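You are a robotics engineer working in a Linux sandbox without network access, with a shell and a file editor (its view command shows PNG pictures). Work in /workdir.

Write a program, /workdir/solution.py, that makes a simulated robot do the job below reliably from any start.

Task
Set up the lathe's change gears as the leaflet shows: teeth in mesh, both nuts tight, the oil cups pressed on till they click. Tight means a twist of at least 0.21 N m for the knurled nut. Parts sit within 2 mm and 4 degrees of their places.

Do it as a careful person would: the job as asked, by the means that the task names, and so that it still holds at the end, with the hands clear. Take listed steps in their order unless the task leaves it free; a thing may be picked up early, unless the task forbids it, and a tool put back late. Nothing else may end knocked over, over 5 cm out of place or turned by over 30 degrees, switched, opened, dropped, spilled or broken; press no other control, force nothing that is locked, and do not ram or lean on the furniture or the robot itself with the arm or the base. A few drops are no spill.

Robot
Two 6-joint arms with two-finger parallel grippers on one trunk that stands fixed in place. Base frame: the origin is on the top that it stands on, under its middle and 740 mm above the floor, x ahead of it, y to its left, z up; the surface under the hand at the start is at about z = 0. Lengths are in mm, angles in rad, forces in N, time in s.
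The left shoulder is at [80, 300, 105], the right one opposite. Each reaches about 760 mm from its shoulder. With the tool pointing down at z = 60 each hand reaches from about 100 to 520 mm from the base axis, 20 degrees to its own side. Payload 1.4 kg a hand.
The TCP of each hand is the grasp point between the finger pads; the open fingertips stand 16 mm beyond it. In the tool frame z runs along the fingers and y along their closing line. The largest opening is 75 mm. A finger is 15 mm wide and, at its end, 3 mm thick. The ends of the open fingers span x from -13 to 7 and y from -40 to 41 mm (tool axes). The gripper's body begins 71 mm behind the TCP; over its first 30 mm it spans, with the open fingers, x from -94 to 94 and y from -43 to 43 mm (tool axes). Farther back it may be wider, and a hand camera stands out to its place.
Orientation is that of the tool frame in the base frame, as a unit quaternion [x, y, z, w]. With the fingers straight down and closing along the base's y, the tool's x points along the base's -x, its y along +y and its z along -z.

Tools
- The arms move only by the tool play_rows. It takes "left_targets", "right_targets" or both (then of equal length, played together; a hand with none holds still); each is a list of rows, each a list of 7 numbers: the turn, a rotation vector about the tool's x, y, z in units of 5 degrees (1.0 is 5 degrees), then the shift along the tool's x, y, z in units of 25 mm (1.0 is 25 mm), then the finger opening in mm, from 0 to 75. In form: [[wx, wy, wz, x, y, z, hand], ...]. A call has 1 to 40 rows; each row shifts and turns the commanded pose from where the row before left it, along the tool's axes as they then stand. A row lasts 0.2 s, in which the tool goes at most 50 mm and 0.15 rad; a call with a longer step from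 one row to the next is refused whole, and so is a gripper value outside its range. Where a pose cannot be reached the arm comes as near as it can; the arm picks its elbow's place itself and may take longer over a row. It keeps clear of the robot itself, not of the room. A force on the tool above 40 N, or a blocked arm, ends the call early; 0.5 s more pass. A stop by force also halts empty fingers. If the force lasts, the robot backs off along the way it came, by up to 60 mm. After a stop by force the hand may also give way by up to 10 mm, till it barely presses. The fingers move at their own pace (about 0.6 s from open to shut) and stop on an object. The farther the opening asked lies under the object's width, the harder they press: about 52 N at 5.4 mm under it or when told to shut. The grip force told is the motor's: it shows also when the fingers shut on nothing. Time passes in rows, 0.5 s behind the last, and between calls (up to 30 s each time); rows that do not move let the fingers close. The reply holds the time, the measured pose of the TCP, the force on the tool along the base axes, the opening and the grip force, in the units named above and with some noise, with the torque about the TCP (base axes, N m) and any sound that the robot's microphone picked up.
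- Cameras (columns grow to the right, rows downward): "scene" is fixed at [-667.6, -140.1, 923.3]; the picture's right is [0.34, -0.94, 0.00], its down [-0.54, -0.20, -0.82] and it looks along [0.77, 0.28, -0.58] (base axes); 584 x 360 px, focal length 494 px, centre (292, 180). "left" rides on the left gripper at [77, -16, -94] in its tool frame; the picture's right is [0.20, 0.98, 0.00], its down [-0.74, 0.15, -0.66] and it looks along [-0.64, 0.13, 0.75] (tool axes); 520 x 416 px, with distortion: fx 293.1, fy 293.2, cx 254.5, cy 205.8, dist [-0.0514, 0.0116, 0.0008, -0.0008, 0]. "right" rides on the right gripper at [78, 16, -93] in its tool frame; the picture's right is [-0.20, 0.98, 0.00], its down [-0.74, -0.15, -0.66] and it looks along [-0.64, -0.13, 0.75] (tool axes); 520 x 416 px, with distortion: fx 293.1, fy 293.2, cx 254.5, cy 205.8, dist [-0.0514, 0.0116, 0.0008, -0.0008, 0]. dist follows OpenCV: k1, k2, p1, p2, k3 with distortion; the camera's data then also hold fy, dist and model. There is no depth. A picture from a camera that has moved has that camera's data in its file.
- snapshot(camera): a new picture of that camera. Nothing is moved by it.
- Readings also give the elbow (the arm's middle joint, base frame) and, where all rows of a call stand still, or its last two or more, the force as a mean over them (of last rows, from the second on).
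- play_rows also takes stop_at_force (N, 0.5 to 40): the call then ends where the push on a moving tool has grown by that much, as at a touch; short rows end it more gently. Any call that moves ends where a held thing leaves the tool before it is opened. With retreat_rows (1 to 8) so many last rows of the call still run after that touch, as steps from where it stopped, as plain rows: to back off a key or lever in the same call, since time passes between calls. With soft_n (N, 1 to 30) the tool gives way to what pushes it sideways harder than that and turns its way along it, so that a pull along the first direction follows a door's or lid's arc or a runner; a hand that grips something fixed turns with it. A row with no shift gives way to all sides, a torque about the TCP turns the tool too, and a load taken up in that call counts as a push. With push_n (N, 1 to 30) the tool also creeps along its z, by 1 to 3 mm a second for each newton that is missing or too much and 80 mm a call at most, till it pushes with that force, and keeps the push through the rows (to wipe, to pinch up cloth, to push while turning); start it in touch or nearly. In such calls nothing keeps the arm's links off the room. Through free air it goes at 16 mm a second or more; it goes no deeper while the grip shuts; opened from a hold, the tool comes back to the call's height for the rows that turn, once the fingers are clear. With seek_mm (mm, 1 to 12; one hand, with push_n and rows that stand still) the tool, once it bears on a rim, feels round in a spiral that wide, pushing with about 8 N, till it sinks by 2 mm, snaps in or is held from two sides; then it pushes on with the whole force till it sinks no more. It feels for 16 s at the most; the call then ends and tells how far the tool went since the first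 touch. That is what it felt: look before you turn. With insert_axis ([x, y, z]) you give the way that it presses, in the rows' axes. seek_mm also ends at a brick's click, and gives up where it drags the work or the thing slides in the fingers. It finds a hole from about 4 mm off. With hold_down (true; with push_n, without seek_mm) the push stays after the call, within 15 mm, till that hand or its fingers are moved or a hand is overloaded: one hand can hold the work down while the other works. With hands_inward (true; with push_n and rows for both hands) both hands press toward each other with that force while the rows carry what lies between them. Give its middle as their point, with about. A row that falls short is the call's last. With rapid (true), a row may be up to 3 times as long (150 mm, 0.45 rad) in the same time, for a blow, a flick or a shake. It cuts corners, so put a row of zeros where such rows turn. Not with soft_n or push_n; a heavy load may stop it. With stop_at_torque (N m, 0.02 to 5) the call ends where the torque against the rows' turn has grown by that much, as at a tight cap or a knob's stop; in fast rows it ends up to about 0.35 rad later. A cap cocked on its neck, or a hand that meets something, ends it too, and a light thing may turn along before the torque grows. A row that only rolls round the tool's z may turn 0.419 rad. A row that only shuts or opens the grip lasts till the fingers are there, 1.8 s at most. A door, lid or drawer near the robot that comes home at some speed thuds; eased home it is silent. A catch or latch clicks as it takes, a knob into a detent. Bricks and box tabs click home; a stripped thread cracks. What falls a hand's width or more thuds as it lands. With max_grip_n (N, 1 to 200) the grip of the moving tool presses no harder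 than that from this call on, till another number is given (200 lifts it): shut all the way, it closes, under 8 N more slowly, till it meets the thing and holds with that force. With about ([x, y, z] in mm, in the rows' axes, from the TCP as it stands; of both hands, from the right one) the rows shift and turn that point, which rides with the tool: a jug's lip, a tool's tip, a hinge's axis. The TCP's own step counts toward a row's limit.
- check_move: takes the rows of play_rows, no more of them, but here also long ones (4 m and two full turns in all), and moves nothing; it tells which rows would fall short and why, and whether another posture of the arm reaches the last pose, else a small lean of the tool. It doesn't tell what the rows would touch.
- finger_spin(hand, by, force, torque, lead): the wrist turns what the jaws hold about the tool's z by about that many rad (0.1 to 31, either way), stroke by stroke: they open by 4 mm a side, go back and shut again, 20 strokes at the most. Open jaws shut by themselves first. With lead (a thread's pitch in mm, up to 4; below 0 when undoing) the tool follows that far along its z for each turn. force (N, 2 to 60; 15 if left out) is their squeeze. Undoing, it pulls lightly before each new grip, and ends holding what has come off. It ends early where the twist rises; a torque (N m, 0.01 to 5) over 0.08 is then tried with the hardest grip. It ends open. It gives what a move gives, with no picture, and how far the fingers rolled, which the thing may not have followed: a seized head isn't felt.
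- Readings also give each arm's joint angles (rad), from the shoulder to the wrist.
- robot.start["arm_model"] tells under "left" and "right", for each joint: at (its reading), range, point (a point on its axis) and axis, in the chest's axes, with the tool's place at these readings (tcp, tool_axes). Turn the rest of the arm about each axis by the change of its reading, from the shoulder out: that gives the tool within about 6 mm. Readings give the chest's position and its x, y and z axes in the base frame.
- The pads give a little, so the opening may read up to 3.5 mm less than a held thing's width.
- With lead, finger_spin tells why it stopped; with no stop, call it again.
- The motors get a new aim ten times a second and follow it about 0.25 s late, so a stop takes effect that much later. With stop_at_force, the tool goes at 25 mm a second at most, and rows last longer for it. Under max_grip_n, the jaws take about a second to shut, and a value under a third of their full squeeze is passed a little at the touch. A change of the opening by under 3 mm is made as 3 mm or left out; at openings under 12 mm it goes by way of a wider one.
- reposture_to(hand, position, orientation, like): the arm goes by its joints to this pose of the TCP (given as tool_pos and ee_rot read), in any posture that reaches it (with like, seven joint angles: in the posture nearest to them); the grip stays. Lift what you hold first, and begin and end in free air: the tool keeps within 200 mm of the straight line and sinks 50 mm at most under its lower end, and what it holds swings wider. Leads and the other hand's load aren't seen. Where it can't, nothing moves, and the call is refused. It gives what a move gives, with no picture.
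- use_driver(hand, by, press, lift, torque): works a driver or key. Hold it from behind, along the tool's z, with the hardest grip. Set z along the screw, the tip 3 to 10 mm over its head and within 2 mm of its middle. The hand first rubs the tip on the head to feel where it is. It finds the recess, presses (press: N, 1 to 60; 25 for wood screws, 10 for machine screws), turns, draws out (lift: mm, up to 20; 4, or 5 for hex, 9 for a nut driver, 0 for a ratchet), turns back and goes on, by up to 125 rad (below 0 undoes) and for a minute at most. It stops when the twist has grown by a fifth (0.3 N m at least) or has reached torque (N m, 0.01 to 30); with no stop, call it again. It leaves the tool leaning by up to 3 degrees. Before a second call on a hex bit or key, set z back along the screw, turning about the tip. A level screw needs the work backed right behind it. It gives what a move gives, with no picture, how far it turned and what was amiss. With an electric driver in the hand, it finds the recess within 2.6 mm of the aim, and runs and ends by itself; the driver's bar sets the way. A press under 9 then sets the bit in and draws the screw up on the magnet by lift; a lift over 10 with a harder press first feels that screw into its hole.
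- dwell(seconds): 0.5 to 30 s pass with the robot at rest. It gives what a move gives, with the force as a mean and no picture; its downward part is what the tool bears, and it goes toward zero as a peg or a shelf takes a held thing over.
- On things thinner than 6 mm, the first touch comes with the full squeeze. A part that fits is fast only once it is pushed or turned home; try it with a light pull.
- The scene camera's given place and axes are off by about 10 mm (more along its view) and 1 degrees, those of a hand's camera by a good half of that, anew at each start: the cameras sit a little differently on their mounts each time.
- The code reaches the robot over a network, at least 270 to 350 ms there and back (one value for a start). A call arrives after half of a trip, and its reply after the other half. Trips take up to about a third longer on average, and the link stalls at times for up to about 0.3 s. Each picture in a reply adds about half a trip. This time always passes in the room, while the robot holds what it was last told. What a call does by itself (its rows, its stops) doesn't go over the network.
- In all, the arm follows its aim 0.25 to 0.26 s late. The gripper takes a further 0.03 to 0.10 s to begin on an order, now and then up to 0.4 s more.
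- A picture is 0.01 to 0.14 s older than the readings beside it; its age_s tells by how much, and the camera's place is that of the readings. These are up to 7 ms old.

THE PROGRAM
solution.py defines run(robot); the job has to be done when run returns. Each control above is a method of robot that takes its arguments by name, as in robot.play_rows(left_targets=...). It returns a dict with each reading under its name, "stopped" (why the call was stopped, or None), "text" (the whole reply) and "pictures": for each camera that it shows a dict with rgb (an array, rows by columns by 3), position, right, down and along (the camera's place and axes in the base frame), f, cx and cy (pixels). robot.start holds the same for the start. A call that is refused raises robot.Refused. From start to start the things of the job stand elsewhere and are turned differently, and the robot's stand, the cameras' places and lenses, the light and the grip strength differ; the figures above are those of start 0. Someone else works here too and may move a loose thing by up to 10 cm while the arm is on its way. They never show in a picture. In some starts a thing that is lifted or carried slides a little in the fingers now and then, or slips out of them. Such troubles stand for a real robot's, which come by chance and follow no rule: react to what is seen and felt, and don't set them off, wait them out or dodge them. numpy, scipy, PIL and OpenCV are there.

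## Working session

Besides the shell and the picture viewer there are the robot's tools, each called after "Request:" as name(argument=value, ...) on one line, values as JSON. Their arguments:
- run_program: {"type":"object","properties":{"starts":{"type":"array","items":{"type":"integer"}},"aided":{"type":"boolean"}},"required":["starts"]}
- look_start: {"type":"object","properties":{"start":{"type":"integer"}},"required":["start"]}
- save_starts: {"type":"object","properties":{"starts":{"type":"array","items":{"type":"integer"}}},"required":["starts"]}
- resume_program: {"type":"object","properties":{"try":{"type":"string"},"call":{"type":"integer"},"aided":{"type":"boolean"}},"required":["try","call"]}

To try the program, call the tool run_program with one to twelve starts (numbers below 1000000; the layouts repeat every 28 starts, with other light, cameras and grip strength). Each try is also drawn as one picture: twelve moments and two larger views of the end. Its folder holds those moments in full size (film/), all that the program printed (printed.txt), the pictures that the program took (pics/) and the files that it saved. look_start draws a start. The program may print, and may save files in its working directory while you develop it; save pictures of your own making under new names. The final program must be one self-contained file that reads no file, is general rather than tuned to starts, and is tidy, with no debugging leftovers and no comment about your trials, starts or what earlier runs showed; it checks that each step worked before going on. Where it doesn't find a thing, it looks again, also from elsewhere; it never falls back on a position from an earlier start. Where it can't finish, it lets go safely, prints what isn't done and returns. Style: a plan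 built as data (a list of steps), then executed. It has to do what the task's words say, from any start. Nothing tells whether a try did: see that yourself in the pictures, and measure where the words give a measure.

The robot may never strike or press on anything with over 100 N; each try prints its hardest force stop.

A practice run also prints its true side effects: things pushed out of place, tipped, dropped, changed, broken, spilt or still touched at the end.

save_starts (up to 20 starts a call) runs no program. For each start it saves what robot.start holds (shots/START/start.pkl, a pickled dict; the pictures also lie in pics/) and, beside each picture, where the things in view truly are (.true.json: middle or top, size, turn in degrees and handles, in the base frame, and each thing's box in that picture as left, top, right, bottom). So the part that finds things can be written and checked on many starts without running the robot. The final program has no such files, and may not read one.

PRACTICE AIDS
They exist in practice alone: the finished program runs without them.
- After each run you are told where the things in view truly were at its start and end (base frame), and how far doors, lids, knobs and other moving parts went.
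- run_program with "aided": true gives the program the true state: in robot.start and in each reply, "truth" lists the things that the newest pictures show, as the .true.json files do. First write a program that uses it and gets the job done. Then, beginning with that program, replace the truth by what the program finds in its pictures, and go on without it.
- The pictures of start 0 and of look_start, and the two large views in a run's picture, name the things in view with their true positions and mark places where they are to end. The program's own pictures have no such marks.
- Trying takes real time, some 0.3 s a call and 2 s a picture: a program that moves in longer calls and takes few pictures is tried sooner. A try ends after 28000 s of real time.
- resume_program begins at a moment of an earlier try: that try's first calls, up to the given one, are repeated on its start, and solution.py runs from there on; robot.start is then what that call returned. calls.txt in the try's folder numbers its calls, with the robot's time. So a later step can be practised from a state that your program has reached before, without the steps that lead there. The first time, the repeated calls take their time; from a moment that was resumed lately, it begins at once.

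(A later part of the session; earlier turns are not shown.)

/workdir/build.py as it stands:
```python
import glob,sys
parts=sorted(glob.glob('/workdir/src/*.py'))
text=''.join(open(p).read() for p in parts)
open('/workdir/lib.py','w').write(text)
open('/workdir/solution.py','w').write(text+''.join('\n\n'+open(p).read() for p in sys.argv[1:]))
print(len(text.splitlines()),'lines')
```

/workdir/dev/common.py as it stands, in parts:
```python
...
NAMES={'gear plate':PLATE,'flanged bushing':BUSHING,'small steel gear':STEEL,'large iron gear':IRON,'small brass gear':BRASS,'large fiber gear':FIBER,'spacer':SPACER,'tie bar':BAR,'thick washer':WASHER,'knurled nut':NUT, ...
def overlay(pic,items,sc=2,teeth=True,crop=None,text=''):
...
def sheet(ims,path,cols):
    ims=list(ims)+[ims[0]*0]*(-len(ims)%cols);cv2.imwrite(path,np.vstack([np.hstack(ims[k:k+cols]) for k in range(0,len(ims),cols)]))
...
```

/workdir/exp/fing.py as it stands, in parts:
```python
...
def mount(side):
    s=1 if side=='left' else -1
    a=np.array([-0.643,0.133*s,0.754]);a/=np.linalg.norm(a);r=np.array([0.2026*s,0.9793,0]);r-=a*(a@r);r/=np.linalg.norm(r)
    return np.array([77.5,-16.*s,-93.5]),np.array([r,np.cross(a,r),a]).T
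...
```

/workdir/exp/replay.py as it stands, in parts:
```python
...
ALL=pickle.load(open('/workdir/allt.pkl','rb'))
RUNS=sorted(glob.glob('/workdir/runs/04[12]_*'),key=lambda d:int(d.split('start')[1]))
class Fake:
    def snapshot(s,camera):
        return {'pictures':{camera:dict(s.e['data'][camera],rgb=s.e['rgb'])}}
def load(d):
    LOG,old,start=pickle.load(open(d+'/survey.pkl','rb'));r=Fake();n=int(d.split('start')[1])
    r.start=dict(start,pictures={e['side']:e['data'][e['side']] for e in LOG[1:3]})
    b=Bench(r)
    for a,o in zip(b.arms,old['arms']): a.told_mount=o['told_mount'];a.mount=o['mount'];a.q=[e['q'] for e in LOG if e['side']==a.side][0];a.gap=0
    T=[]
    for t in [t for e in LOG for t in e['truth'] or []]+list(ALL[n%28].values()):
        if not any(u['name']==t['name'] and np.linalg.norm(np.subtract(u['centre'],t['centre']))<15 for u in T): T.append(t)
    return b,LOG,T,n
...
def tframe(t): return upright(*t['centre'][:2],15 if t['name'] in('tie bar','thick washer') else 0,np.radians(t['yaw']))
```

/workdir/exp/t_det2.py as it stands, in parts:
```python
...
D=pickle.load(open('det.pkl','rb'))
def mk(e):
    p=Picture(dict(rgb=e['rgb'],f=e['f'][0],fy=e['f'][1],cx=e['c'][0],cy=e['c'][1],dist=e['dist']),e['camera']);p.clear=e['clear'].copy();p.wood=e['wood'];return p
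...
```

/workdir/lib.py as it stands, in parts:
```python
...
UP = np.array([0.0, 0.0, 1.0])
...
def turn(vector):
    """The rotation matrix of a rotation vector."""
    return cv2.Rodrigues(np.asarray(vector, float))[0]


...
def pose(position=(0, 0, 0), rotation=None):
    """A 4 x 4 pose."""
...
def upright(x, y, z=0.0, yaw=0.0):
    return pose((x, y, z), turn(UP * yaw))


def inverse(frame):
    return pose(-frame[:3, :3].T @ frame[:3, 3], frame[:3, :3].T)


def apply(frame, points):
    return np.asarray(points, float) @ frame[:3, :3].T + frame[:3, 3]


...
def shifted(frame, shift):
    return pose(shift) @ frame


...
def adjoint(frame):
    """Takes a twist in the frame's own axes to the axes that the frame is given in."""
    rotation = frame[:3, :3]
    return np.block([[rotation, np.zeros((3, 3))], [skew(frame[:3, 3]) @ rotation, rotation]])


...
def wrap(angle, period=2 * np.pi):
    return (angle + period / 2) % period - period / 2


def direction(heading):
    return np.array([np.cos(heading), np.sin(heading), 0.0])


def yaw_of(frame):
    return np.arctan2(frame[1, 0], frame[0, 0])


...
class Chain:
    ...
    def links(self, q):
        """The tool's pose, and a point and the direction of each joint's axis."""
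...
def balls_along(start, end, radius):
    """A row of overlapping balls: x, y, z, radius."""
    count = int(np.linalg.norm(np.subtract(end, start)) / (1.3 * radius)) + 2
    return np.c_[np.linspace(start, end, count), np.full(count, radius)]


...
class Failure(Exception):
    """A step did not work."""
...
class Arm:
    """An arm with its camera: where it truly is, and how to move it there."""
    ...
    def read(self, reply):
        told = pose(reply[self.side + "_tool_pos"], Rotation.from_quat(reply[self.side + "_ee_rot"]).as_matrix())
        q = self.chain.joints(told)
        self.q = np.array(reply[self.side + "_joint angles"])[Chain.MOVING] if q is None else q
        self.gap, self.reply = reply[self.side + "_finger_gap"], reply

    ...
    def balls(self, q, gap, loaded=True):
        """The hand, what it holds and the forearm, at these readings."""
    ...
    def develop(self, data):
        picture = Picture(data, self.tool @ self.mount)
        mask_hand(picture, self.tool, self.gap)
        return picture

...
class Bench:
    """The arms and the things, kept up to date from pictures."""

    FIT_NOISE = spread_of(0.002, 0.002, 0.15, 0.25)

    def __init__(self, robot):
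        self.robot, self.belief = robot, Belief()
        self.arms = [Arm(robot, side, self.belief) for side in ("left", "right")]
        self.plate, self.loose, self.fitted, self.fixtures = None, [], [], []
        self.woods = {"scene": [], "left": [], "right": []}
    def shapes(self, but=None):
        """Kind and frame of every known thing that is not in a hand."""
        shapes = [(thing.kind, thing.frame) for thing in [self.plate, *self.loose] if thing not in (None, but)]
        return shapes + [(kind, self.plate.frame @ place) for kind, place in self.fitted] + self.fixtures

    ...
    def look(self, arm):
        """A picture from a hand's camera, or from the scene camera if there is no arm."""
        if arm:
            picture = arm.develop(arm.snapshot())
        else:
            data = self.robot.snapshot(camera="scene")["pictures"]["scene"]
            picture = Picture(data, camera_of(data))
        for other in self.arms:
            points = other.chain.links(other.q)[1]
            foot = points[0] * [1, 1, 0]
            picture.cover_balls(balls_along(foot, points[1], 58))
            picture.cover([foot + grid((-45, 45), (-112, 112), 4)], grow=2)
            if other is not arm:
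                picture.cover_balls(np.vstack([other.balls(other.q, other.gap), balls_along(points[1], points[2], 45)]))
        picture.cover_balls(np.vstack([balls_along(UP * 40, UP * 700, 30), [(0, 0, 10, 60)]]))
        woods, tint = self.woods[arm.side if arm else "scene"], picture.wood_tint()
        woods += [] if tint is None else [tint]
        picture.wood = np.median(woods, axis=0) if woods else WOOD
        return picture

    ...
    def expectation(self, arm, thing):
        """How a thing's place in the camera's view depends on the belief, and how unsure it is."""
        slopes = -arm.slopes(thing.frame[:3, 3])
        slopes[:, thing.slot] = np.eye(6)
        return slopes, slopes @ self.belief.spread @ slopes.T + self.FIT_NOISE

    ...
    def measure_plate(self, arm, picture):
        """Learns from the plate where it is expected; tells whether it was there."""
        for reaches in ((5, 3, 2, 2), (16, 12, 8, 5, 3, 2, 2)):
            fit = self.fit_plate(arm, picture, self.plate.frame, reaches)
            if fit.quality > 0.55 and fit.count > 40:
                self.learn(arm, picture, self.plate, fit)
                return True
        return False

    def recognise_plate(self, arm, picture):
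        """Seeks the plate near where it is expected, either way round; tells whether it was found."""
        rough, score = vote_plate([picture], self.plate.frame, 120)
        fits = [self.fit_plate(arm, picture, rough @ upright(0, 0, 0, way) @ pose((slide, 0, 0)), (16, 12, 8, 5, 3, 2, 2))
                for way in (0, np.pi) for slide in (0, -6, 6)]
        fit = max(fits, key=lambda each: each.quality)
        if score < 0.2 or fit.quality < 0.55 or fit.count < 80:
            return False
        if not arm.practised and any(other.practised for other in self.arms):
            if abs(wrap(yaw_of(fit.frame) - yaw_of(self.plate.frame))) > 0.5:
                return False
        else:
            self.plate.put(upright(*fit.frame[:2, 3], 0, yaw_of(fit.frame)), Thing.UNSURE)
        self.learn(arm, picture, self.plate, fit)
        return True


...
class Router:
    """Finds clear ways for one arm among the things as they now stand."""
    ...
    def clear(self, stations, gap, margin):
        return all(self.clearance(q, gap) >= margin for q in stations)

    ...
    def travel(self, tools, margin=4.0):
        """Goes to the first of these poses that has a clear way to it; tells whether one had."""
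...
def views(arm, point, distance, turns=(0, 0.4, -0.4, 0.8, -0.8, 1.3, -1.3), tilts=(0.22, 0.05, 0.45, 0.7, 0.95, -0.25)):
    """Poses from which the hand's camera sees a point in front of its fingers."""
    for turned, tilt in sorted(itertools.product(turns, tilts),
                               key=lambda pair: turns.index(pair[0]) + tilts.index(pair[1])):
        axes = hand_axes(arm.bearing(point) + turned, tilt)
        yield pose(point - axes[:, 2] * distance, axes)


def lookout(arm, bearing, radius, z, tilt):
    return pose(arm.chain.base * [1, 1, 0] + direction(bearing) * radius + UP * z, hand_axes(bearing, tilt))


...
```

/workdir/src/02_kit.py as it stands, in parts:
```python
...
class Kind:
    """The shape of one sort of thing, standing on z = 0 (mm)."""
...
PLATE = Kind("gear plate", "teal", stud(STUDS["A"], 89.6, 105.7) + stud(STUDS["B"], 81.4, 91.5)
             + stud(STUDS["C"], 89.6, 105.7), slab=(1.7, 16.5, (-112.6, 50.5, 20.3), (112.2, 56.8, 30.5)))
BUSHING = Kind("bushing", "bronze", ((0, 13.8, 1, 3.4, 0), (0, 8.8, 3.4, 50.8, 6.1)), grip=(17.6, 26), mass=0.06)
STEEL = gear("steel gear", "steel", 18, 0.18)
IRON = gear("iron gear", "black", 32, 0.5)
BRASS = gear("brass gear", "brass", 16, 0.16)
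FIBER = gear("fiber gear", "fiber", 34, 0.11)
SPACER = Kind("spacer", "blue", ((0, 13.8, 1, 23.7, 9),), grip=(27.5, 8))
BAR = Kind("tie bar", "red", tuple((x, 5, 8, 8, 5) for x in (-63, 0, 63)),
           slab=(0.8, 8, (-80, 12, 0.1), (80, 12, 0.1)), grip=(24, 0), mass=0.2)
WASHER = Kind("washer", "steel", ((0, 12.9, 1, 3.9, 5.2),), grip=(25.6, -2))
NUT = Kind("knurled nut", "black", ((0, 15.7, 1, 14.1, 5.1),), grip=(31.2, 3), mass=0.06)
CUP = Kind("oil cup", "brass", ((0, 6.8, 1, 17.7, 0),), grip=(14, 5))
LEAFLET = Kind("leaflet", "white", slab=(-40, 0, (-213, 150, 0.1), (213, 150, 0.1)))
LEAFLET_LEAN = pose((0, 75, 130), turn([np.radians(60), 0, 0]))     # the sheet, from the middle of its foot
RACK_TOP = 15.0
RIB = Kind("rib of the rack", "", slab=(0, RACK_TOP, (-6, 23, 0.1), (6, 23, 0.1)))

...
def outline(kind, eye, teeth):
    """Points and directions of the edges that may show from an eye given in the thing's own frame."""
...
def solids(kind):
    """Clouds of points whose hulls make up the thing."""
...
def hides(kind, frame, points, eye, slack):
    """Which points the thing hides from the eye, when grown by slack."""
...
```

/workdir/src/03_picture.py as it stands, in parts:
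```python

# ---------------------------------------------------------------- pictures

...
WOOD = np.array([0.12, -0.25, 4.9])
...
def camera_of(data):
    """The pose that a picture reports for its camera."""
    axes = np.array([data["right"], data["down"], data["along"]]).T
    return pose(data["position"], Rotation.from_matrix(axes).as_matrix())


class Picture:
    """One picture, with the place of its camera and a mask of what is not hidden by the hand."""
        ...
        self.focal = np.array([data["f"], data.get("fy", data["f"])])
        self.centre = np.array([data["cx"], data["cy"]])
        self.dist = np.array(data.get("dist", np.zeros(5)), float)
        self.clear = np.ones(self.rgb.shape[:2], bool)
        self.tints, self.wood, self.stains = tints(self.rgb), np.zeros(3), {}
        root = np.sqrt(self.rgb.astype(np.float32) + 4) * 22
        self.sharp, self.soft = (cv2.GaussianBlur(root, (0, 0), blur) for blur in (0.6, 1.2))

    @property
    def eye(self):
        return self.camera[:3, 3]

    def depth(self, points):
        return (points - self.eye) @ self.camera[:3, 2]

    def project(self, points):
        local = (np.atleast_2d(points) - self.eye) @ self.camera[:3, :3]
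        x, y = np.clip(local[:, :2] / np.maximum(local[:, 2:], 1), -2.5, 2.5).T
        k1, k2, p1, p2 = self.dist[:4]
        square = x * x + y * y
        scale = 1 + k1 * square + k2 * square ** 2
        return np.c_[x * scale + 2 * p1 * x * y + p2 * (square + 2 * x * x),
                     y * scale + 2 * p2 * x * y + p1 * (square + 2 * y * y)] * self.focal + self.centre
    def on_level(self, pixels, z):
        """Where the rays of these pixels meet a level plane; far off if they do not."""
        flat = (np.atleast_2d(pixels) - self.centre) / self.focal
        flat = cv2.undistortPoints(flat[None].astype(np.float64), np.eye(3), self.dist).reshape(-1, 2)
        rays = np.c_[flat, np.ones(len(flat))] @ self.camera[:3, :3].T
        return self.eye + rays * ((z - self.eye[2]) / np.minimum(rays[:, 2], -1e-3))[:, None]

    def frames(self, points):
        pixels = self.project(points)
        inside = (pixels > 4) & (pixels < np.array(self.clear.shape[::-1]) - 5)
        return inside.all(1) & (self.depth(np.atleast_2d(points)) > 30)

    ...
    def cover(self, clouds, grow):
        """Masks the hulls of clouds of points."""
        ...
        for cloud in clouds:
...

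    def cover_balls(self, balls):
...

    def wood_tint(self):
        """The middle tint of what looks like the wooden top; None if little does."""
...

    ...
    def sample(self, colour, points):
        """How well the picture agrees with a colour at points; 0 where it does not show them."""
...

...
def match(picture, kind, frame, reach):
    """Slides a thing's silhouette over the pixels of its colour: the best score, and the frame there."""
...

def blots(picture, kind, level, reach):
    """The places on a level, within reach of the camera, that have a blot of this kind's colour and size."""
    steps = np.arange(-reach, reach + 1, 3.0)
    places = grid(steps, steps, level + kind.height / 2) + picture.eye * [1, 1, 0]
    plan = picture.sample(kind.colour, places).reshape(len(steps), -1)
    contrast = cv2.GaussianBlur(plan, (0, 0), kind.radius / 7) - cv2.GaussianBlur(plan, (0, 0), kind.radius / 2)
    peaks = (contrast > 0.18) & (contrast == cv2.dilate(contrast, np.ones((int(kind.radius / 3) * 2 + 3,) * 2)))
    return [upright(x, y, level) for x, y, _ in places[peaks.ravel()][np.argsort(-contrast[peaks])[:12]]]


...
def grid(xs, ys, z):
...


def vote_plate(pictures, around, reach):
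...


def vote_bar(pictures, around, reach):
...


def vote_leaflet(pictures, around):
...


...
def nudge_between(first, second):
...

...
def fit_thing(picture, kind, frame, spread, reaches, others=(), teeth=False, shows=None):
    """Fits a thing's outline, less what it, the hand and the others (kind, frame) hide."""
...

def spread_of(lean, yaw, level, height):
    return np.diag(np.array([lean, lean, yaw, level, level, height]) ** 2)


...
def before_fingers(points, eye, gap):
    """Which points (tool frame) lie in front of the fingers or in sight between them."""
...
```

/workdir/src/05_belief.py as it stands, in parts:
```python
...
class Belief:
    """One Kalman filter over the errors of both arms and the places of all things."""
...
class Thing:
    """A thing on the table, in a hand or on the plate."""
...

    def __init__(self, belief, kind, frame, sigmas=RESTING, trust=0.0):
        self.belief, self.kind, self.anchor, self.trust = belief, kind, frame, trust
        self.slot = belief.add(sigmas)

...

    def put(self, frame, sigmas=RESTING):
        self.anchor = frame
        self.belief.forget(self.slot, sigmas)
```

```bash
cd /workdir && python - <<'EOF'
s=open('src/02_kit.py').read()
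s=s.replace('grip=(27.5, 8))','grip=(27.5, 14))').replace('grip=(24, 0), mass=0.2','grip=(24, 1), mass=0.2')
s=s.replace('''RIB = Kind(''','''RACK = Kind("rack", "", slab=(0, 6, (-160, 23, 0.1), (160, 23, 0.1)))
RIB = Kind(''')
open('src/02_kit.py','w').write(s)

s=open('src/03_picture.py').read()
s=s.replace('''def spread_of(''','''def fit_best(picture, kind, starts, spread, reaches, others=(), shows=None):
    """The best fit of a thing from several starting frames; a gear's teeth are fitted last."""
    def best(starts, spread, reaches, teeth):
        fits = [fit_thing(picture, kind, start, spread, reaches, others, teeth, shows) for start in starts]
        return max(fits, key=lambda fit: fit.quality * fit.count / (fit.count + 10))
    fit = best(starts, spread, reaches, False)
    if not kind.teeth:
        return fit
    spin = np.r_[fit.frame[:3, 2], 0, 0, 0] * 0.1
    phases = [fit.frame @ upright(0, 0, 0, phase * 2 * np.pi / kind.teeth) for phase in np.arange(-3, 3) / 6]
    return best(phases, spread + np.outer(spin, spin), (5, 4, 3, 2, 2), True)


def spread_of(''')
open('src/03_picture.py','w').write(s)

s=open('src/05_belief.py').read()
s=s.replace('''sigmas=RESTING, trust=0.0):
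        self.belief, self.kind, self.anchor, self.trust = belief, kind, frame, trust
''','''sigmas=RESTING):
        self.belief, self.kind, self.anchor = belief, kind, frame
        self.trust, self.seen_from = 0.0, np.inf
''')
open('src/05_belief.py','w').write(s)
EOF
cat > src/07_bench.py <<'EOF'


# ---------------------------------------------------------------- the bench and what is seen on it

@dataclass
class Sighting:
    merit: float
    kind: Kind
    frame: np.ndarray


def gap_between(first, second):
    """The level distance between the middles of two things or sightings."""
    return np.linalg.norm((apply(first.frame, first.kind.middle) - apply(second.frame, second.kind.middle))[:2])


class Bench:
    """The arms and the things, kept up to date from pictures."""

    FIT_NOISE = spread_of(0.002, 0.002, 0.15, 0.25)
    SIGHT = 450.0       # how far from a hand's camera parts are sought
    TRUSTED = 0.3

    def __init__(self, robot, wanted):
        self.robot, self.belief, self.wanted = robot, Belief(), list(wanted)
        self.arms = [Arm(robot, side, self.belief) for side in ("left", "right")]
        self.main = self.plate = self.rack = None
        self.loose, self.fitted, self.fixtures = [], [], []
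        self.woods = {"scene": [], "left": [], "right": []}

    def standing(self):
        """Kind and frame of the things that stay where they are."""
        if not self.plate:
            return []
        return [(PLATE, self.plate.frame)] + [(kind, self.plate.frame @ place) for kind, place in self.fitted] + self.fixtures

    def carried(self, but=None):
        return [(arm.held.kind, arm.tool @ arm.in_hand) for arm in self.arms if arm.held not in (None, but)]

    def shapes(self, but=None):
        """Kind and frame of every known thing that is not in a hand."""
        loose = [(thing.kind, thing.frame) for thing in self.loose if thing is not but and thing.trust > self.TRUSTED]
        ribs = [(RIB, upright(*thing.frame[:2, 3], 0, yaw_of(self.rack))) for thing in self.loose
                if thing.kind is WASHER and self.on_rack(thing.frame[:3, 3])]
        return self.standing()[but is self.plate:] + loose + ribs

    def candidates(self, kind):
        things = [thing for thing in self.loose if thing.kind is kind and thing.trust > self.TRUSTED]
        return sorted(things, key=lambda thing: -thing.trust)

    def on_rack(self, point):
        return self.rack is not None and (np.abs(apply(inverse(self.rack), point)[:2]) < (215, 30)).all()

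    def level_for(self, kind, point):
        """The height of what a part lies on at this place."""
        if (np.abs(apply(inverse(self.plate.frame), point)[:2]) < (108, 52)).all():
            return PLATE.slab[1]
        return RACK_TOP if kind in (BAR, WASHER) and self.on_rack(point) else 0.0

    # ---- pictures

    def look(self, arm):
        """A picture from a hand's camera, or from the scene camera if there is no arm."""
        if arm:
            picture = arm.develop(arm.snapshot())
        else:
            data = self.robot.snapshot(camera="scene")["pictures"]["scene"]
            picture = Picture(data, camera_of(data))
        for other in self.arms:
            points = other.chain.links(other.q)[1]
            foot = points[0] * [1, 1, 0]
            picture.cover_balls(balls_along(foot, points[1], 58))
            picture.cover([foot + grid((-45, 45), (-112, 112), 4)], grow=2)
            if other is not arm:
                picture.cover_balls(np.vstack([other.balls(other.q, other.gap), balls_along(points[1], points[2], 45)]))
        picture.cover_balls(np.vstack([balls_along(UP * 40, UP * 700, 30), [(0, 0, 10, 60)]]))
        woods, tint = self.woods[arm.side if arm else "scene"], picture.wood_tint()
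        woods += [] if tint is None else [tint]
        picture.wood = np.median(woods, axis=0) if woods else WOOD
        return picture

    @staticmethod
    def in_front(picture, kind, frame, shapes):
        """Those of the shapes that may hide some of a thing."""
        def off_sight(other, place):
            way = frame[:3, 3] - picture.eye
            share = np.clip((place[:3, 3] - picture.eye) @ way / (way @ way), 0, 1)
            return np.linalg.norm(place[:3, 3] - picture.eye - share * way) - other.radius - other.height
        return [shape for shape in shapes if off_sight(*shape) < kind.radius]

    def share_in_view(self, picture, kind, frame, shapes):
        middle = apply(frame, kind.middle)
        points = 0.7 * apply(frame, np.vstack(solids(kind))) + 0.3 * middle
        shown = picture.shows(points)
        for other, place in self.in_front(picture, kind, frame, shapes):
            shown &= ~hides(other, place, points, picture.eye, 0.5)
        return shown.mean()

    # ---- finding parts

    def guesses(self, picture, kind):
        """Scores and frames of what has a kind's colour and silhouette."""
        if kind is BAR:
            frame, score = vote_bar([picture], upright(*picture.eye[:2]), self.SIGHT)
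            return [(score, self.rested(picture, kind, shifted(frame, UP * RACK_TOP)))]
        return [match(picture, kind, self.rested(picture, kind, frame), kind.radius / 2 + 6)
                for frame in blots(picture, kind, self.SIGHT)]

    def rested(self, picture, kind, frame):
        """The frame slid along the line of sight until the thing lies on something."""
        middle = apply(frame, kind.middle)
        for level in (PLATE.slab[1], RACK_TOP, 0.0):
            place = picture.on_level(picture.project(middle), level + kind.middle[2])[0]
            if self.level_for(kind, place) == level:
                break
        return shifted(frame, place - middle)

    def sightings(self, picture):
        """The wanted parts that a picture shows; of two in one place, the likelier."""
        found, kept, solid = [], [], self.standing() + self.carried()
        for kind in set(self.wanted):
            for score, frame in self.guesses(picture, kind):
                if score > 0.3 and self.share_in_view(picture, kind, frame, solid) > 0.6:
                    fit = fit_thing(picture, kind, frame, spread_of(0.01, 0.05, 4, 1), (4, 3, 2, 2),
                                    self.in_front(picture, kind, frame, solid))
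                    found.append(Sighting(score * fit.quality * min(fit.count / 25, 1), kind, frame))
        for sighting in sorted(found, key=lambda each: -each.merit):
            if sighting.merit > 0.22 and all(gap_between(sighting, other) > sighting.kind.girth + other.kind.girth - 4
                                             for other in kept):
                kept.append(sighting)
        return kept

    def review(self, picture):
        """Brings the loose parts up to date with a picture; returns those that it shows."""
        unseen, seen = list(self.loose), []
        for sighting in self.sightings(picture):
            distance = np.linalg.norm(sighting.frame[:3, 3] - picture.eye)
            near = [thing for thing in unseen if thing.kind is sighting.kind
                    and gap_between(thing, sighting) < 10 + 0.04 * max(distance, thing.seen_from)]
            thing = min(near, key=lambda each: gap_between(each, sighting), default=None)
            if thing:
                unseen.remove(thing)
            else:
                thing = Thing(self.belief, sighting.kind, sighting.frame)
            if distance < max(1.2 * thing.seen_from, 220):
                thing.put(sighting.frame)
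                thing.seen_from = distance
            thing.trust = min(thing.trust + sighting.merit * min(1, 350 / distance), 1.5)
            seen.append(thing)
        for thing in unseen:
            distance = np.linalg.norm(thing.frame[:3, 3] - picture.eye)
            if any(gap_between(thing, other) < thing.kind.girth + other.kind.girth - 8 for other in seen):
                thing.trust -= 200 / distance
            elif distance < 420 and self.share_in_view(picture, thing.kind, thing.frame,
                                                       self.shapes(thing) + self.carried()) > 0.9:
                thing.trust -= (200 / distance) ** 2
        self.loose = seen + [thing for thing in unseen if thing.trust > 0]
        return seen

    # ---- measuring

    def expectation(self, arm, thing):
        """How a thing's place in the camera's view depends on the belief, and how unsure it is."""
        slopes = -arm.slopes(thing.frame[:3, 3])
        slopes[:, thing.slot] = np.eye(6)
        return slopes, slopes @ self.belief.spread @ slopes.T + self.FIT_NOISE

    def learn(self, arm, picture, thing, fit):
        sight = thing.frame[:3, 3] - picture.eye
        along = np.r_[0, 0, 0, sight * np.linalg.norm(sight) * 0.15 / (picture.focal[0] * thing.kind.radius)]
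        self.belief.learn(self.expectation(arm, thing)[0], self.FIT_NOISE + np.outer(along, along), fit.information,
                          fit.information @ nudge_between(thing.frame, fit.frame) + fit.pull)
        picture.camera = arm.tool @ arm.mount

    def fit(self, arm, picture, thing, starts, reaches):
        others = self.in_front(picture, thing.kind, starts[0], self.shapes(thing) + self.carried())
        return fit_best(picture, thing.kind, starts, self.expectation(arm, thing)[1], reaches, others)

    def measure_part(self, arm, picture, thing):
        """Learns exactly where a part is that a review has just shown; tells whether its edges agreed."""
        fit = self.fit(arm, picture, thing, [thing.frame], (8, 5, 3, 2, 2))
        if fit.quality > 0.45 and thing.kind.teeth:
            thing.put(thing.frame @ upright(0, 0, 0, yaw_of(inverse(thing.frame) @ fit.frame)))
        if fit.quality > 0.45:
            self.learn(arm, picture, thing, fit)
        return fit.quality > 0.45

    def measure_plate(self, arm, picture):
        """Learns from the plate where it is expected; tells whether it was there."""
        frame = self.plate.frame
        around = [shifted(frame, direction(way) * 7) for way in np.arange(4) * np.pi / 2]
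        for starts, reaches in (([frame], (5, 3, 2, 2)), ([frame, *around], (16, 12, 8, 5, 3, 2, 2))):
            fit = self.fit(arm, picture, self.plate, starts, reaches)
            if fit.count <= 40:
                break
            if fit.quality > 0.55:
                self.learn(arm, picture, self.plate, fit)
                return True
        return False

    def recognise_plate(self, arm, picture):
        """Seeks the plate near where it is expected, either way round; tells whether it was found."""
        rough, score = vote_plate([picture], self.plate.frame, 120)
        ways = (0, np.pi) if self.main is None else (np.pi * (abs(wrap(yaw_of(rough) - yaw_of(self.plate.frame))) > 1.6),)
        starts = [rough @ upright(0, 0, 0, way) @ pose((slide, 0, 0)) for way in ways for slide in (0, -6, 6)]
        fit = self.fit(arm, picture, self.plate, starts, (16, 12, 8, 5, 3, 2, 2))
        if score < 0.2 or fit.quality < 0.55 or fit.count < 80:
            return False
        if self.main is None:
            self.plate.put(upright(*fit.frame[:2, 3], 0, yaw_of(fit.frame)), Thing.UNSURE)
        self.learn(arm, picture, self.plate, fit)
        return True

    def measure_held(self, arm, picture):
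        """Learns how a part sits in the fingers; tells whether it showed well."""
        def shows(points):
            local = apply(inverse(tool), points)
            return picture.shows(points) | before_fingers(local, arm.mount[:3, 3], arm.gap) & picture.frames(points)
        tool, kind = arm.tool, arm.held.kind
        frame, pinch = tool @ arm.in_hand, tool @ pose((0, 0, 10))
        lever = adjoint(shifted(pinch, -frame[:3, 3]))
        spread = lever @ np.diag(np.square([0.015, 0.04, 0.015, 2, 0.4, 1.5])) @ lever.T
        fit = fit_best(picture, kind, [frame], spread, (8, 5, 3, 2, 2), shows=shows)
        if fit.quality < 0.75:
            starts = [pinch @ pose((x, 0, z), turn([0, lean, 0])) @ inverse(pinch) @ frame
                      for x in (0, -5, 5) for z in (0, -4, 4) for lean in (0, -0.2, 0.2)]
            other = fit_best(picture, kind, starts, spread, (6, 4, 3, 2, 2), shows=shows)
            fit = other if other.quality > fit.quality + 0.08 else fit
        if fit.quality > 0.45:
            arm.in_hand = inverse(tool) @ fit.frame
        return fit.quality > 0.45

    def height_on_stud(self, picture, kind, axis, lowest, highest):
        """How high a picture shows a part on a stud's axis; None if it does not show it there."""
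        others, fits = self.standing() + self.carried(), []
        for height in np.arange(lowest, highest, 2.5):
            frame = axis @ upright(0, 0, height)
            points = 0.8 * apply(frame, np.vstack(solids(kind))) + 0.2 * apply(frame, kind.middle)
            if picture.sample(kind.colour, points).sum() > 0.3 * picture.shows(points).sum():
                fits.append(fit_thing(picture, kind, frame, spread_of(0.01, 0.01, 0.3, 2), (4, 3, 2, 2), others))
        best = max(fits, key=lambda fit: fit.quality * fit.count / (fit.count + 10), default=None)
        return (inverse(axis) @ best.frame)[2, 3] if best and best.quality > 0.5 else None
EOF
python - <<'EOF'
s=open('/workdir/src/03_picture.py').read()
s=s.replace('''def blots(picture, kind, level, reach):
    """The places on a level, within''','''def blots(picture, kind, reach):
    """The places on the table, within''').replace("level + kind.height / 2) + picture.eye","kind.height / 2) + picture.eye").replace("upright(x, y, level) for","upright(x, y) for")
open('/workdir/src/03_picture.py','w').write(s)
s=open('/workdir/src/02_kit.py').read()
s=s.replace('''    @property
    def middle(self):''','''    @property
    def girth(self):
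        """The radius of the largest circle inside its outline."""
        return self.slab[3][1] if self.slab else self.radius

    @property
    def middle(self):''')
open('/workdir/src/02_kit.py','w').write(s)
EOF
cat > /workdir/src/09_survey.py <<'EOF'


# ---------------------------------------------------------------- getting to know the bench

def inward(arm):
    """The sense of turning that takes an arm toward the other."""
    return -np.sign(arm.chain.base[1])


def rest(bench, arm, bearing=None):
    """Draws the hand up and in over its own base."""
    bearing = arm.rest_bearing if bearing is None else bearing
    poses = [lookout(arm, bearing, radius, arm.rest_height, tilt) for radius in (150, 200) for tilt in (0.1, 0.4, 0.8)]
    return Router(bench, arm).travel(poses, margin=-10)


def find_plate(bench):
    """Finds the plate from afar, and makes the arm that is nearer to it the main one. Returns its pictures."""
    for turned in (0, 0.6, 1.2, 1.8):
        for arm in bench.arms:
            arm.opening = 0.0
            rest(bench, arm, arm.rest_bearing + inward(arm) * turned)
        frame, score = vote_plate([bench.look(arm) for arm in [None, *bench.arms]], pose((300, 0, 0)), 450)
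        if score > 0.4:
            bench.plate = Thing(bench.belief, PLATE, frame, Thing.UNSURE)
            arm = min(bench.arms, key=lambda each: each.distance(frame[:3, 3]))
            pictures = practise(bench, arm)
            if arm.practised:
                bench.main = arm
                return pictures
            bench.plate = None
    raise Failure("the gear plate was not found")


def practise(bench, arm):
    """Looks at the plate from several sides to learn the arm's errors; returns the pictures that showed it."""
    arm.opening, pictures = 0.0, []
    for turned, distance in ((0, 165), (0.7, 145), (-0.7, 145), (0, 130), (0.35, 200), (-0.35, 240), (0, 300), (0.5, 300)):
        poses = views(arm, apply(bench.plate.frame, PLATE.middle), distance, turns=(turned, turned / 2))
        if len(pictures) < 4 and Router(bench, arm).travel(poses):
            picture = bench.look(arm)
            if pictures and bench.measure_plate(arm, picture) or bench.recognise_plate(arm, picture):
                pictures.append(picture)
                picture.camera_on_plate = inverse(bench.plate.frame) @ picture.camera
    for picture in pictures:
        picture.camera = bench.plate.frame @ picture.camera_on_plate
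    arm.practised = len(pictures) >= 2
    return pictures


def find_rack_and_leaflet(bench, pictures):
    """Places the rack by the bar that lies on it, and the leaflet that stands behind it."""
    middle = bench.plate.frame[:3, 3]
    bar, score = vote_bar(pictures, upright(*middle[:2]), 300)
    if score < 0.4:
        return False
    if apply(inverse(bar), middle)[1] > 0:
        bar = bar @ upright(0, 0, 0, np.pi)
    leaflet = vote_leaflet(pictures, bar @ pose((0, 100, 0)))[0]
    bench.rack, bench.fixtures = bar, [(LEAFLET, leaflet @ LEAFLET_LEAN), (RACK, bar)]
    return True
EOF
cd /workdir && python build.py dev/common.py dev/t2.py && cat > exp/t_det5.py <<'EOF'
from replay import *
import time,sys
KIT=[BUSHING,STEEL,IRON,BRASS,FIBER,SPACER,BAR,WASHER,NUT,CUP]
ims=[]
for d in RUNS:
    b,LOG,T,n=load(d);b.wanted=KIT;P=[look(b,e)[1] for e in LOG[:3]]
    fr,sc=vote_plate(P,pose((300,0,0)),450);b.plate=Thing(b.belief,PLATE,fr,Thing.UNSURE);pics=[];rest_=[]
    for e in LOG[3:]:
        if e['side']!=LOG[-1]['side']: continue
        if len(pics)<4:
            arm,p=look(b,e)
            if pics and b.measure_plate(arm,p) or b.recognise_plate(arm,p): pics.append(p);p.cop=inverse(b.plate.frame)@p.camera
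        else: rest_.append(e)
    for p in pics: p.camera=b.plate.frame@p.cop
    b.main=arm;ok=find_rack_and_leaflet(b,pics);t0=time.time()
    ims.append(overlay(pics[1],b.fixtures,1,text=str(n))[:330])
    for p in pics: b.review(p)
    for e in rest_[:6]:
        arm,p=look(b,e);b.measure_plate(arm,p);b.review(p)
    t=[t for t in T if t['name']=='gear plate'][0];G=b.plate.frame@inverse(tframe(t))
    TT=[(NAMES[t['name']],G@tframe(t)) for t in T if t['name'] in NAMES and t['name']!='gear plate']
    out=[]
    for k in KIT:
        c=[th for th in b.loose if th.kind is k]
        out.append(k.name[:5]+' '+' '.join(f"{th.trust:.1f}/{min([np.linalg.norm((f-th.frame)[:2,3]) for kk,f in TT if kk is k]+[999]):.0f}" for th in sorted(c,key=lambda t:-t.trust)))
    print(n,ok,f'{time.time()-t0:.1f}s',' | '.join(out))
sheet([cv2.resize(i,None,fx=.7,fy=.7,interpolation=cv2.INTER_AREA) for i in ims],'../view/a.png',4)
EOF
sed -i 's/b=Bench(r)/b=Bench(r,[])/' exp/replay.py; cd exp && time python t_det5.py
```

```text
1384 lines
4 True 6.5s bushi 1.5/1 1.5/0 1.0/2 | steel 1.5/6 | iron  1.3/2 | brass 1.0/3 | fiber 1.5/2 | space 1.5/2 | tie b 1.1/6 | washe 1.5/2 1.5/2 | knurl 1.5/2 1.5/0 | oil c 1.5/0 1.5/1 1.2/2
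9 True 5.6s bushi 1.5/5 1.5/4 1.0/7 | steel 0.6/4 | iron  1.2/1 | brass 1.4/2 | fiber 1.5/2 | space 1.4/2 1.2/2 | tie b 1.5/5 | washe 1.5/1 1.5/2 0.3/354 | knurl 0.5/1 | oil c 1.5/6 1.5/178 1.5/2
16 True 5.4s bushi 1.5/2 1.5/3 0.7/10 | steel 1.5/5 | iron   | brass 0.6/4 | fiber 1.5/2 | space 1.5/6 0.6/7 | tie b 1.5/6 | washe 1.5/2 1.5/2 | knurl 1.5/2 1.5/1 0.2/251 | oil c 1.5/1 1.5/1 1.5/0
22 True 5.9s bushi 1.5/7 1.1/5 0.5/10 | steel 0.7/13 | iron  0.5/3 | brass 0.7/12 | fiber 1.5/9 | space 1.5/3 1.0/6 | tie b 1.5/10 | washe 1.5/6 1.5/2 | knurl 1.5/2 1.4/6 | oil c 1.5/115 1.5/171 1.5/3
39 True 5.9s bushi 1.5/3 1.5/2 1.0/4 | steel 1.2/3 | iron  1.5/3 | brass 1.0/3 | fiber 1.2/4 | space 0.7/4 0.3/5 | tie b 0.5/1 | washe 1.5/2 1.5/1 | knurl 1.5/3 0.9/7 | oil c 1.5/5 1.5/299
40 True 6.2s bushi 1.5/8 1.3/12 0.8/4 | steel 0.9/9 | iron  1.5/2 | brass 1.5/4 | fiber 0.5/4 | space 1.5/3 1.5/0 | tie b 1.0/5 | washe 1.5/6 1.5/6 0.2/408 | knurl 1.5/2 0.5/5 | oil c 1.5/2 1.5/2 1.3/3
69 True 5.0s bushi 0.8/4 0.6/25 | steel 0.4/3 | iron  0.5/16 | brass  | fiber 1.5/2 | space 1.5/8 1.2/9 | tie b 1.2/5 | washe 1.5/11 1.5/12 | knurl 0.5/2 | oil c 1.5/8 1.5/1 1.5/4
71 True 5.4s bushi 1.5/4 1.5/6 | steel 1.3/1 | iron  1.5/7 | brass 1.3/1 | fiber 1.5/5 | space 1.5/5 0.6/4 | tie b 1.5/3 | washe 1.5/2 1.5/3 | knurl 0.6/2 | oil c 1.5/368 1.5/2 0.7/315
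101 True 6.6s bushi 1.5/1 1.5/3 0.7/25 0.6/4 | steel 1.5/10 | iron   | brass 1.0/9 | fiber 1.5/4 | space 1.5/2 | tie b 1.5/10 | washe 1.5/10 1.5/8 0.3/210 | knurl 1.5/2 1.5/11 0.2/182 | oil c 1.5/1 1.5/1 1.5/20 0.4/236
104 True 6.2s bushi 1.5/4 1.5/9 1.3/5 | steel 1.5/4 | iron  1.5/3 | brass 0.7/9 | fiber 1.5/8 | space 1.5/2 1.2/3 | tie b 1.0/6 | washe 1.5/3 1.5/4 | knurl 1.5/3 0.3/7 | oil c 1.5/2 1.5/2 1.5/3
133 True 5.9s bushi 1.5/2 1.5/3 1.3/2 | steel 1.5/4 | iron  1.5/3 | brass 0.7/3 | fiber 0.5/5 | space 1.5/1 1.5/6 | tie b 1.5/8 | washe 1.5/4 1.5/3 0.2/497 | knurl 1.5/5 0.7/3 | oil c 1.5/2 1.4/215
166 True 6.3s bushi 1.5/7 1.2/3 0.8/17 | steel 1.5/3 | iron  1.5/0 | brass 1.5/1 | fiber 0.9/15 | space 1.5/1 1.5/1 | tie b 1.5/5 | washe 1.5/7 1.5/5 0.3/194 | knurl 1.5/2 0.3/2 | oil c 1.5/2 1.5/3
real	1m40.780s
user	2m11.506s
sys	0m0.596s
```

View /workdir/view/a.png

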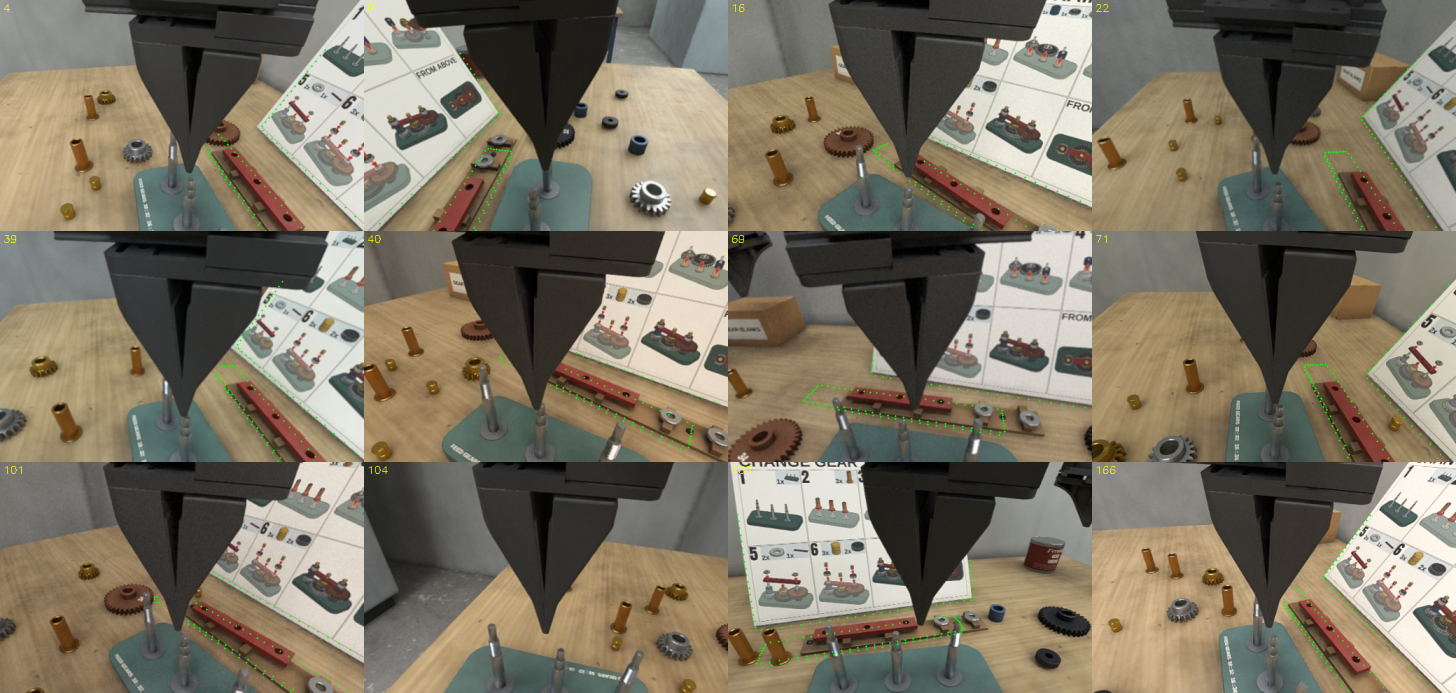

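```bash
cd /workdir/exp && cat > t_det4.py <<'EOF'
from t_det2 import *
R=pickle.load(open('R.pkl','rb'));KN={k.name:k for k in NAMES.values()}
ims=[]
for n,nm in ((16,'iron gear'),(101,'iron gear'),(69,'brass gear'),(9,'knurled nut'),(4,'spacer'),(101,'spacer')):
    F=[r for r in R if r['k']==nm and r['ok'] and r['n']==n]
    print(n,nm,[(r['i'],round(r['sc'],2),round(float(r['q']),2),int(r['dist']),r['fr'][:2,3].astype(int).tolist()) for r in F])
    if 'gear' in nm:
      for r in F[:3]:
        p=mk(D[r['n']]['pics'][r['i']]);ims.append(overlay(p,[(KN[nm],r['fr'])],2,crop=(r['fr'][:3,3],75),text=f"{r['n']}.{r['i']} {r['sc']:.2f} {r['q']:.2f}"))
sheet(ims,'../view/a.png',8)
for l,v in ALL.items():
    t={x['name']:x for x in v.values()};bar=tframe(t['tie bar'])
    if apply(inverse(bar),t['gear plate']['centre'])[1]>0: bar=bar@upright(0,0,0,np.pi)
    print([apply(inverse(bar),x['centre'])[:2].round().tolist() for x in v.values() if x['name']=='thick washer'],end=' ')
EOF
python t_det4.py
```

```text
16 iron gear [(2, 0.63, 0.77, 486, [-44, -156])]
101 iron gear [(8, 0.44, 0.32, 466, [-121, -125])]
69 brass gear []
9 knurled nut [(0, 0.58, 0.73, 392, [516, -416]), (2, 0.25, 0.74, 427, [514, -412]), (2, 0, 0.0, 562, [599, -539]), (3, 0.38, 0.92, 376, [516, -415]), (5, 0.5, 0.68, 482, [517, -421]), (7, 0.48, 0.81, 502, [517, -417]), (13, 0.5, 0.7, 435, [514, -417]), (13, 0.43, 0.68, 552, [593, -540]), (14, 0.58, 0.75, 360, [516, -417])]
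4 spacer [(2, 0.76, 0.86, 466, [182, -118]), (2, 0.68, 0.88, 466, [181, -118]), (7, 0.85, 0.88, 457, [184, -118]), (7, 0.81, 0.84, 461, [185, -123]), (8, 0.72, 0.91, 466, [181, -118]), (8, 0.66, 0.9, 464, [180, -116]), (9, 0.78, 0.95, 483, [180, -119]), (9, 0.73, 0.94, 481, [181, -117]), (10, 0.78, 1.0, 352, [182, -119]), (11, 0.8, 0.99, 393, [182, -118])]
101 spacer [(0, 0.84, 0.98, 398, [84, -115]), (2, 0.73, 0.88, 416, [85, -115]), (2, 0.66, 0.91, 412, [87, -110]), (7, 0.75, 0.92, 433, [85, -114]), (7, 0.69, 0.92, 432, [84, -113]), (9, 0.75, 0.9, 455, [85, -114]), (9, 0.69, 0.88, 453, [85, -112]), (10, 0.78, 0.99, 324, [85, -113]), (11, 0.4, 1.0, 384, [85, -112])]
[[122.0, -9.0], [185.0, -6.0]] [[125.0, 1.0], [180.0, -2.0]] [[125.0, 1.0], [182.0, 1.0]] [[122.0, 8.0], [179.0, 10.0]] [[126.0, 0.0], [185.0, -11.0]] [[126.0, 6.0], [182.0, -1.0]] [[124.0, 2.0], [180.0, 2.0]] [[127.0, 10.0], [185.0, 18.0]] [[125.0, -9.0], [184.0, -17.0]] [[119.0, 4.0], [175.0, 2.0]] [[108.0, 7.0], [181.0, 10.0]] [[182.0, 0.0]] [[125.0, 1.0], [182.0, 1.0]] [[125.0, 1.0], [185.0, -7.0]] [[115.0, -4.0], [175.0, -13.0]] [[125.0, 1.0], [181.0, 0.0]] [[124.0, 20.0], [178.0, 9.0]] [[120.0, -13.0]] [[123.0, 9.0], [176.0, 10.0]] [[128.0, -0.0], [185.0, -1.0]] [[182.0, -1.0]] [[125.0, 1.0], [182.0, 1.0]] [[127.0, 6.0], [182.0, -3.0]] [[125.0, -1.0], [182.0, -4.0]] [[125.0, -2.0], [183.0, 9.0]] [[127.0, 3.0], [185.0, 4.0]] [[125.0, 1.0], [182.0, 1.0]] [[176.0, -12.0]] 
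```

```bash
cd /workdir && python - <<'EOF'
s=open('src/09_survey.py').read()
s=s.replace("(RACK, bar)]","(RACK, bar @ pose((52, 0, 0)))]")
open('src/09_survey.py','w').write(s)
s=open('src/07_bench.py').read()
s=s.replace("< (215, 30)).all()","< (215, 38)).all()")
open('src/07_bench.py','w').write(s)
EOF
python build.py dev/common.py dev/t2.py && cat > exp/t_det6.py <<'EOF'
from replay import *
import time,sys
KIT=[BUSHING,STEEL,IRON,BRASS,FIBER,SPACER,BAR,WASHER,NUT,CUP]
def prep(d):
    b,LOG,T,n=load(d);b.wanted=KIT;P=[look(b,e)[1] for e in LOG[:3]]
    fr,sc=vote_plate(P,pose((300,0,0)),450);b.plate=Thing(b.belief,PLATE,fr,Thing.UNSURE);pics=[];rest_=[]
    for e in LOG[3:]:
        if e['side']!=LOG[-1]['side']: continue
        if len(pics)<4:
            arm,p=look(b,e)
            if pics and b.measure_plate(arm,p) or b.recognise_plate(arm,p): pics.append(p);p.cop=inverse(b.plate.frame)@p.camera
        else: rest_.append(e)
    for p in pics: p.camera=b.plate.frame@p.cop
    b.main=arm;ok=find_rack_and_leaflet(b,pics)
    for e in rest_:
        arm,p=look(b,e);b.measure_plate(arm,p);pics.append(p)
    return b,pics,T
if __name__=='__main__':
    ims=[]
    for n,I in ((4,(2,8)),(101,(2,8)),(16,(2,9))):
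        b,pics,T=prep([d for d in RUNS if d.endswith(f'start{n}')][0])
        for i in I:
            S=b.sightings(pics[i]);im=overlay(pics[i],b.fixtures+[(s.kind,s.frame) for s in S],1,text=f'{n}.{i}');im[~pics[i].clear[::-1,::-1]]//=2;ims.append(im[60:])
    sheet(ims,'../view/a.png',3)
EOF
cd exp && time python t_det6.py
```

```text
1384 lines
real	0m13.000s
user	0m17.401s
sys	0m0.631s
```

View /workdir/view/a.png

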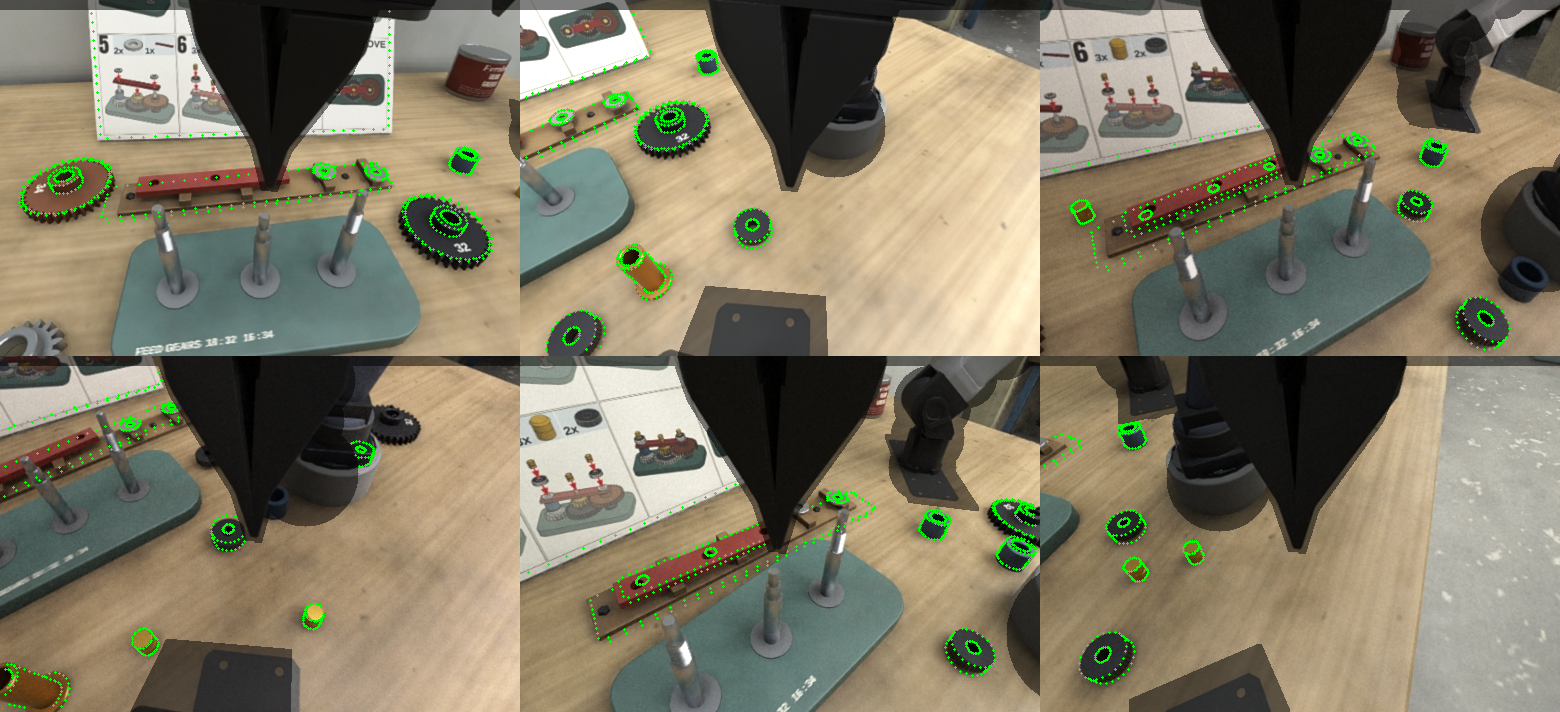

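```bash
cd /workdir/exp && cat > t_foot.py <<'EOF'
from t_det2 import *
FOOT=Kind('foot','steel',((0,50,0,40,0),))
ims=[]
for n,v in D.items():
    t=[t for t in v['T'] if t['name']=='gear plate'][0];G=v['plate']@inverse(tframe(t))
    best=None
    for i,e in enumerate(v['pics'][:-1]):
        p=mk(e);p.clear[:]=True;u=p.project(apply(G,[0,0,20]))[0]
        if p.frames(apply(G,np.vstack(solids(FOOT)))).all() and (abs(u[0]-255)>80 or u[1]<130):
            d=np.linalg.norm(p.eye-G[:3,3])
            if best is None or d<best[0]: best=d,p,i
    if best: ims.append(overlay(best[1],[(FOOT,G)],2,crop=(apply(G,[0,0,40]),130),text=f'{n}.{best[2]}'))
sheet(ims,'../view/a.png',6)
EOF
python t_foot.py
```

```text
(no output)
```

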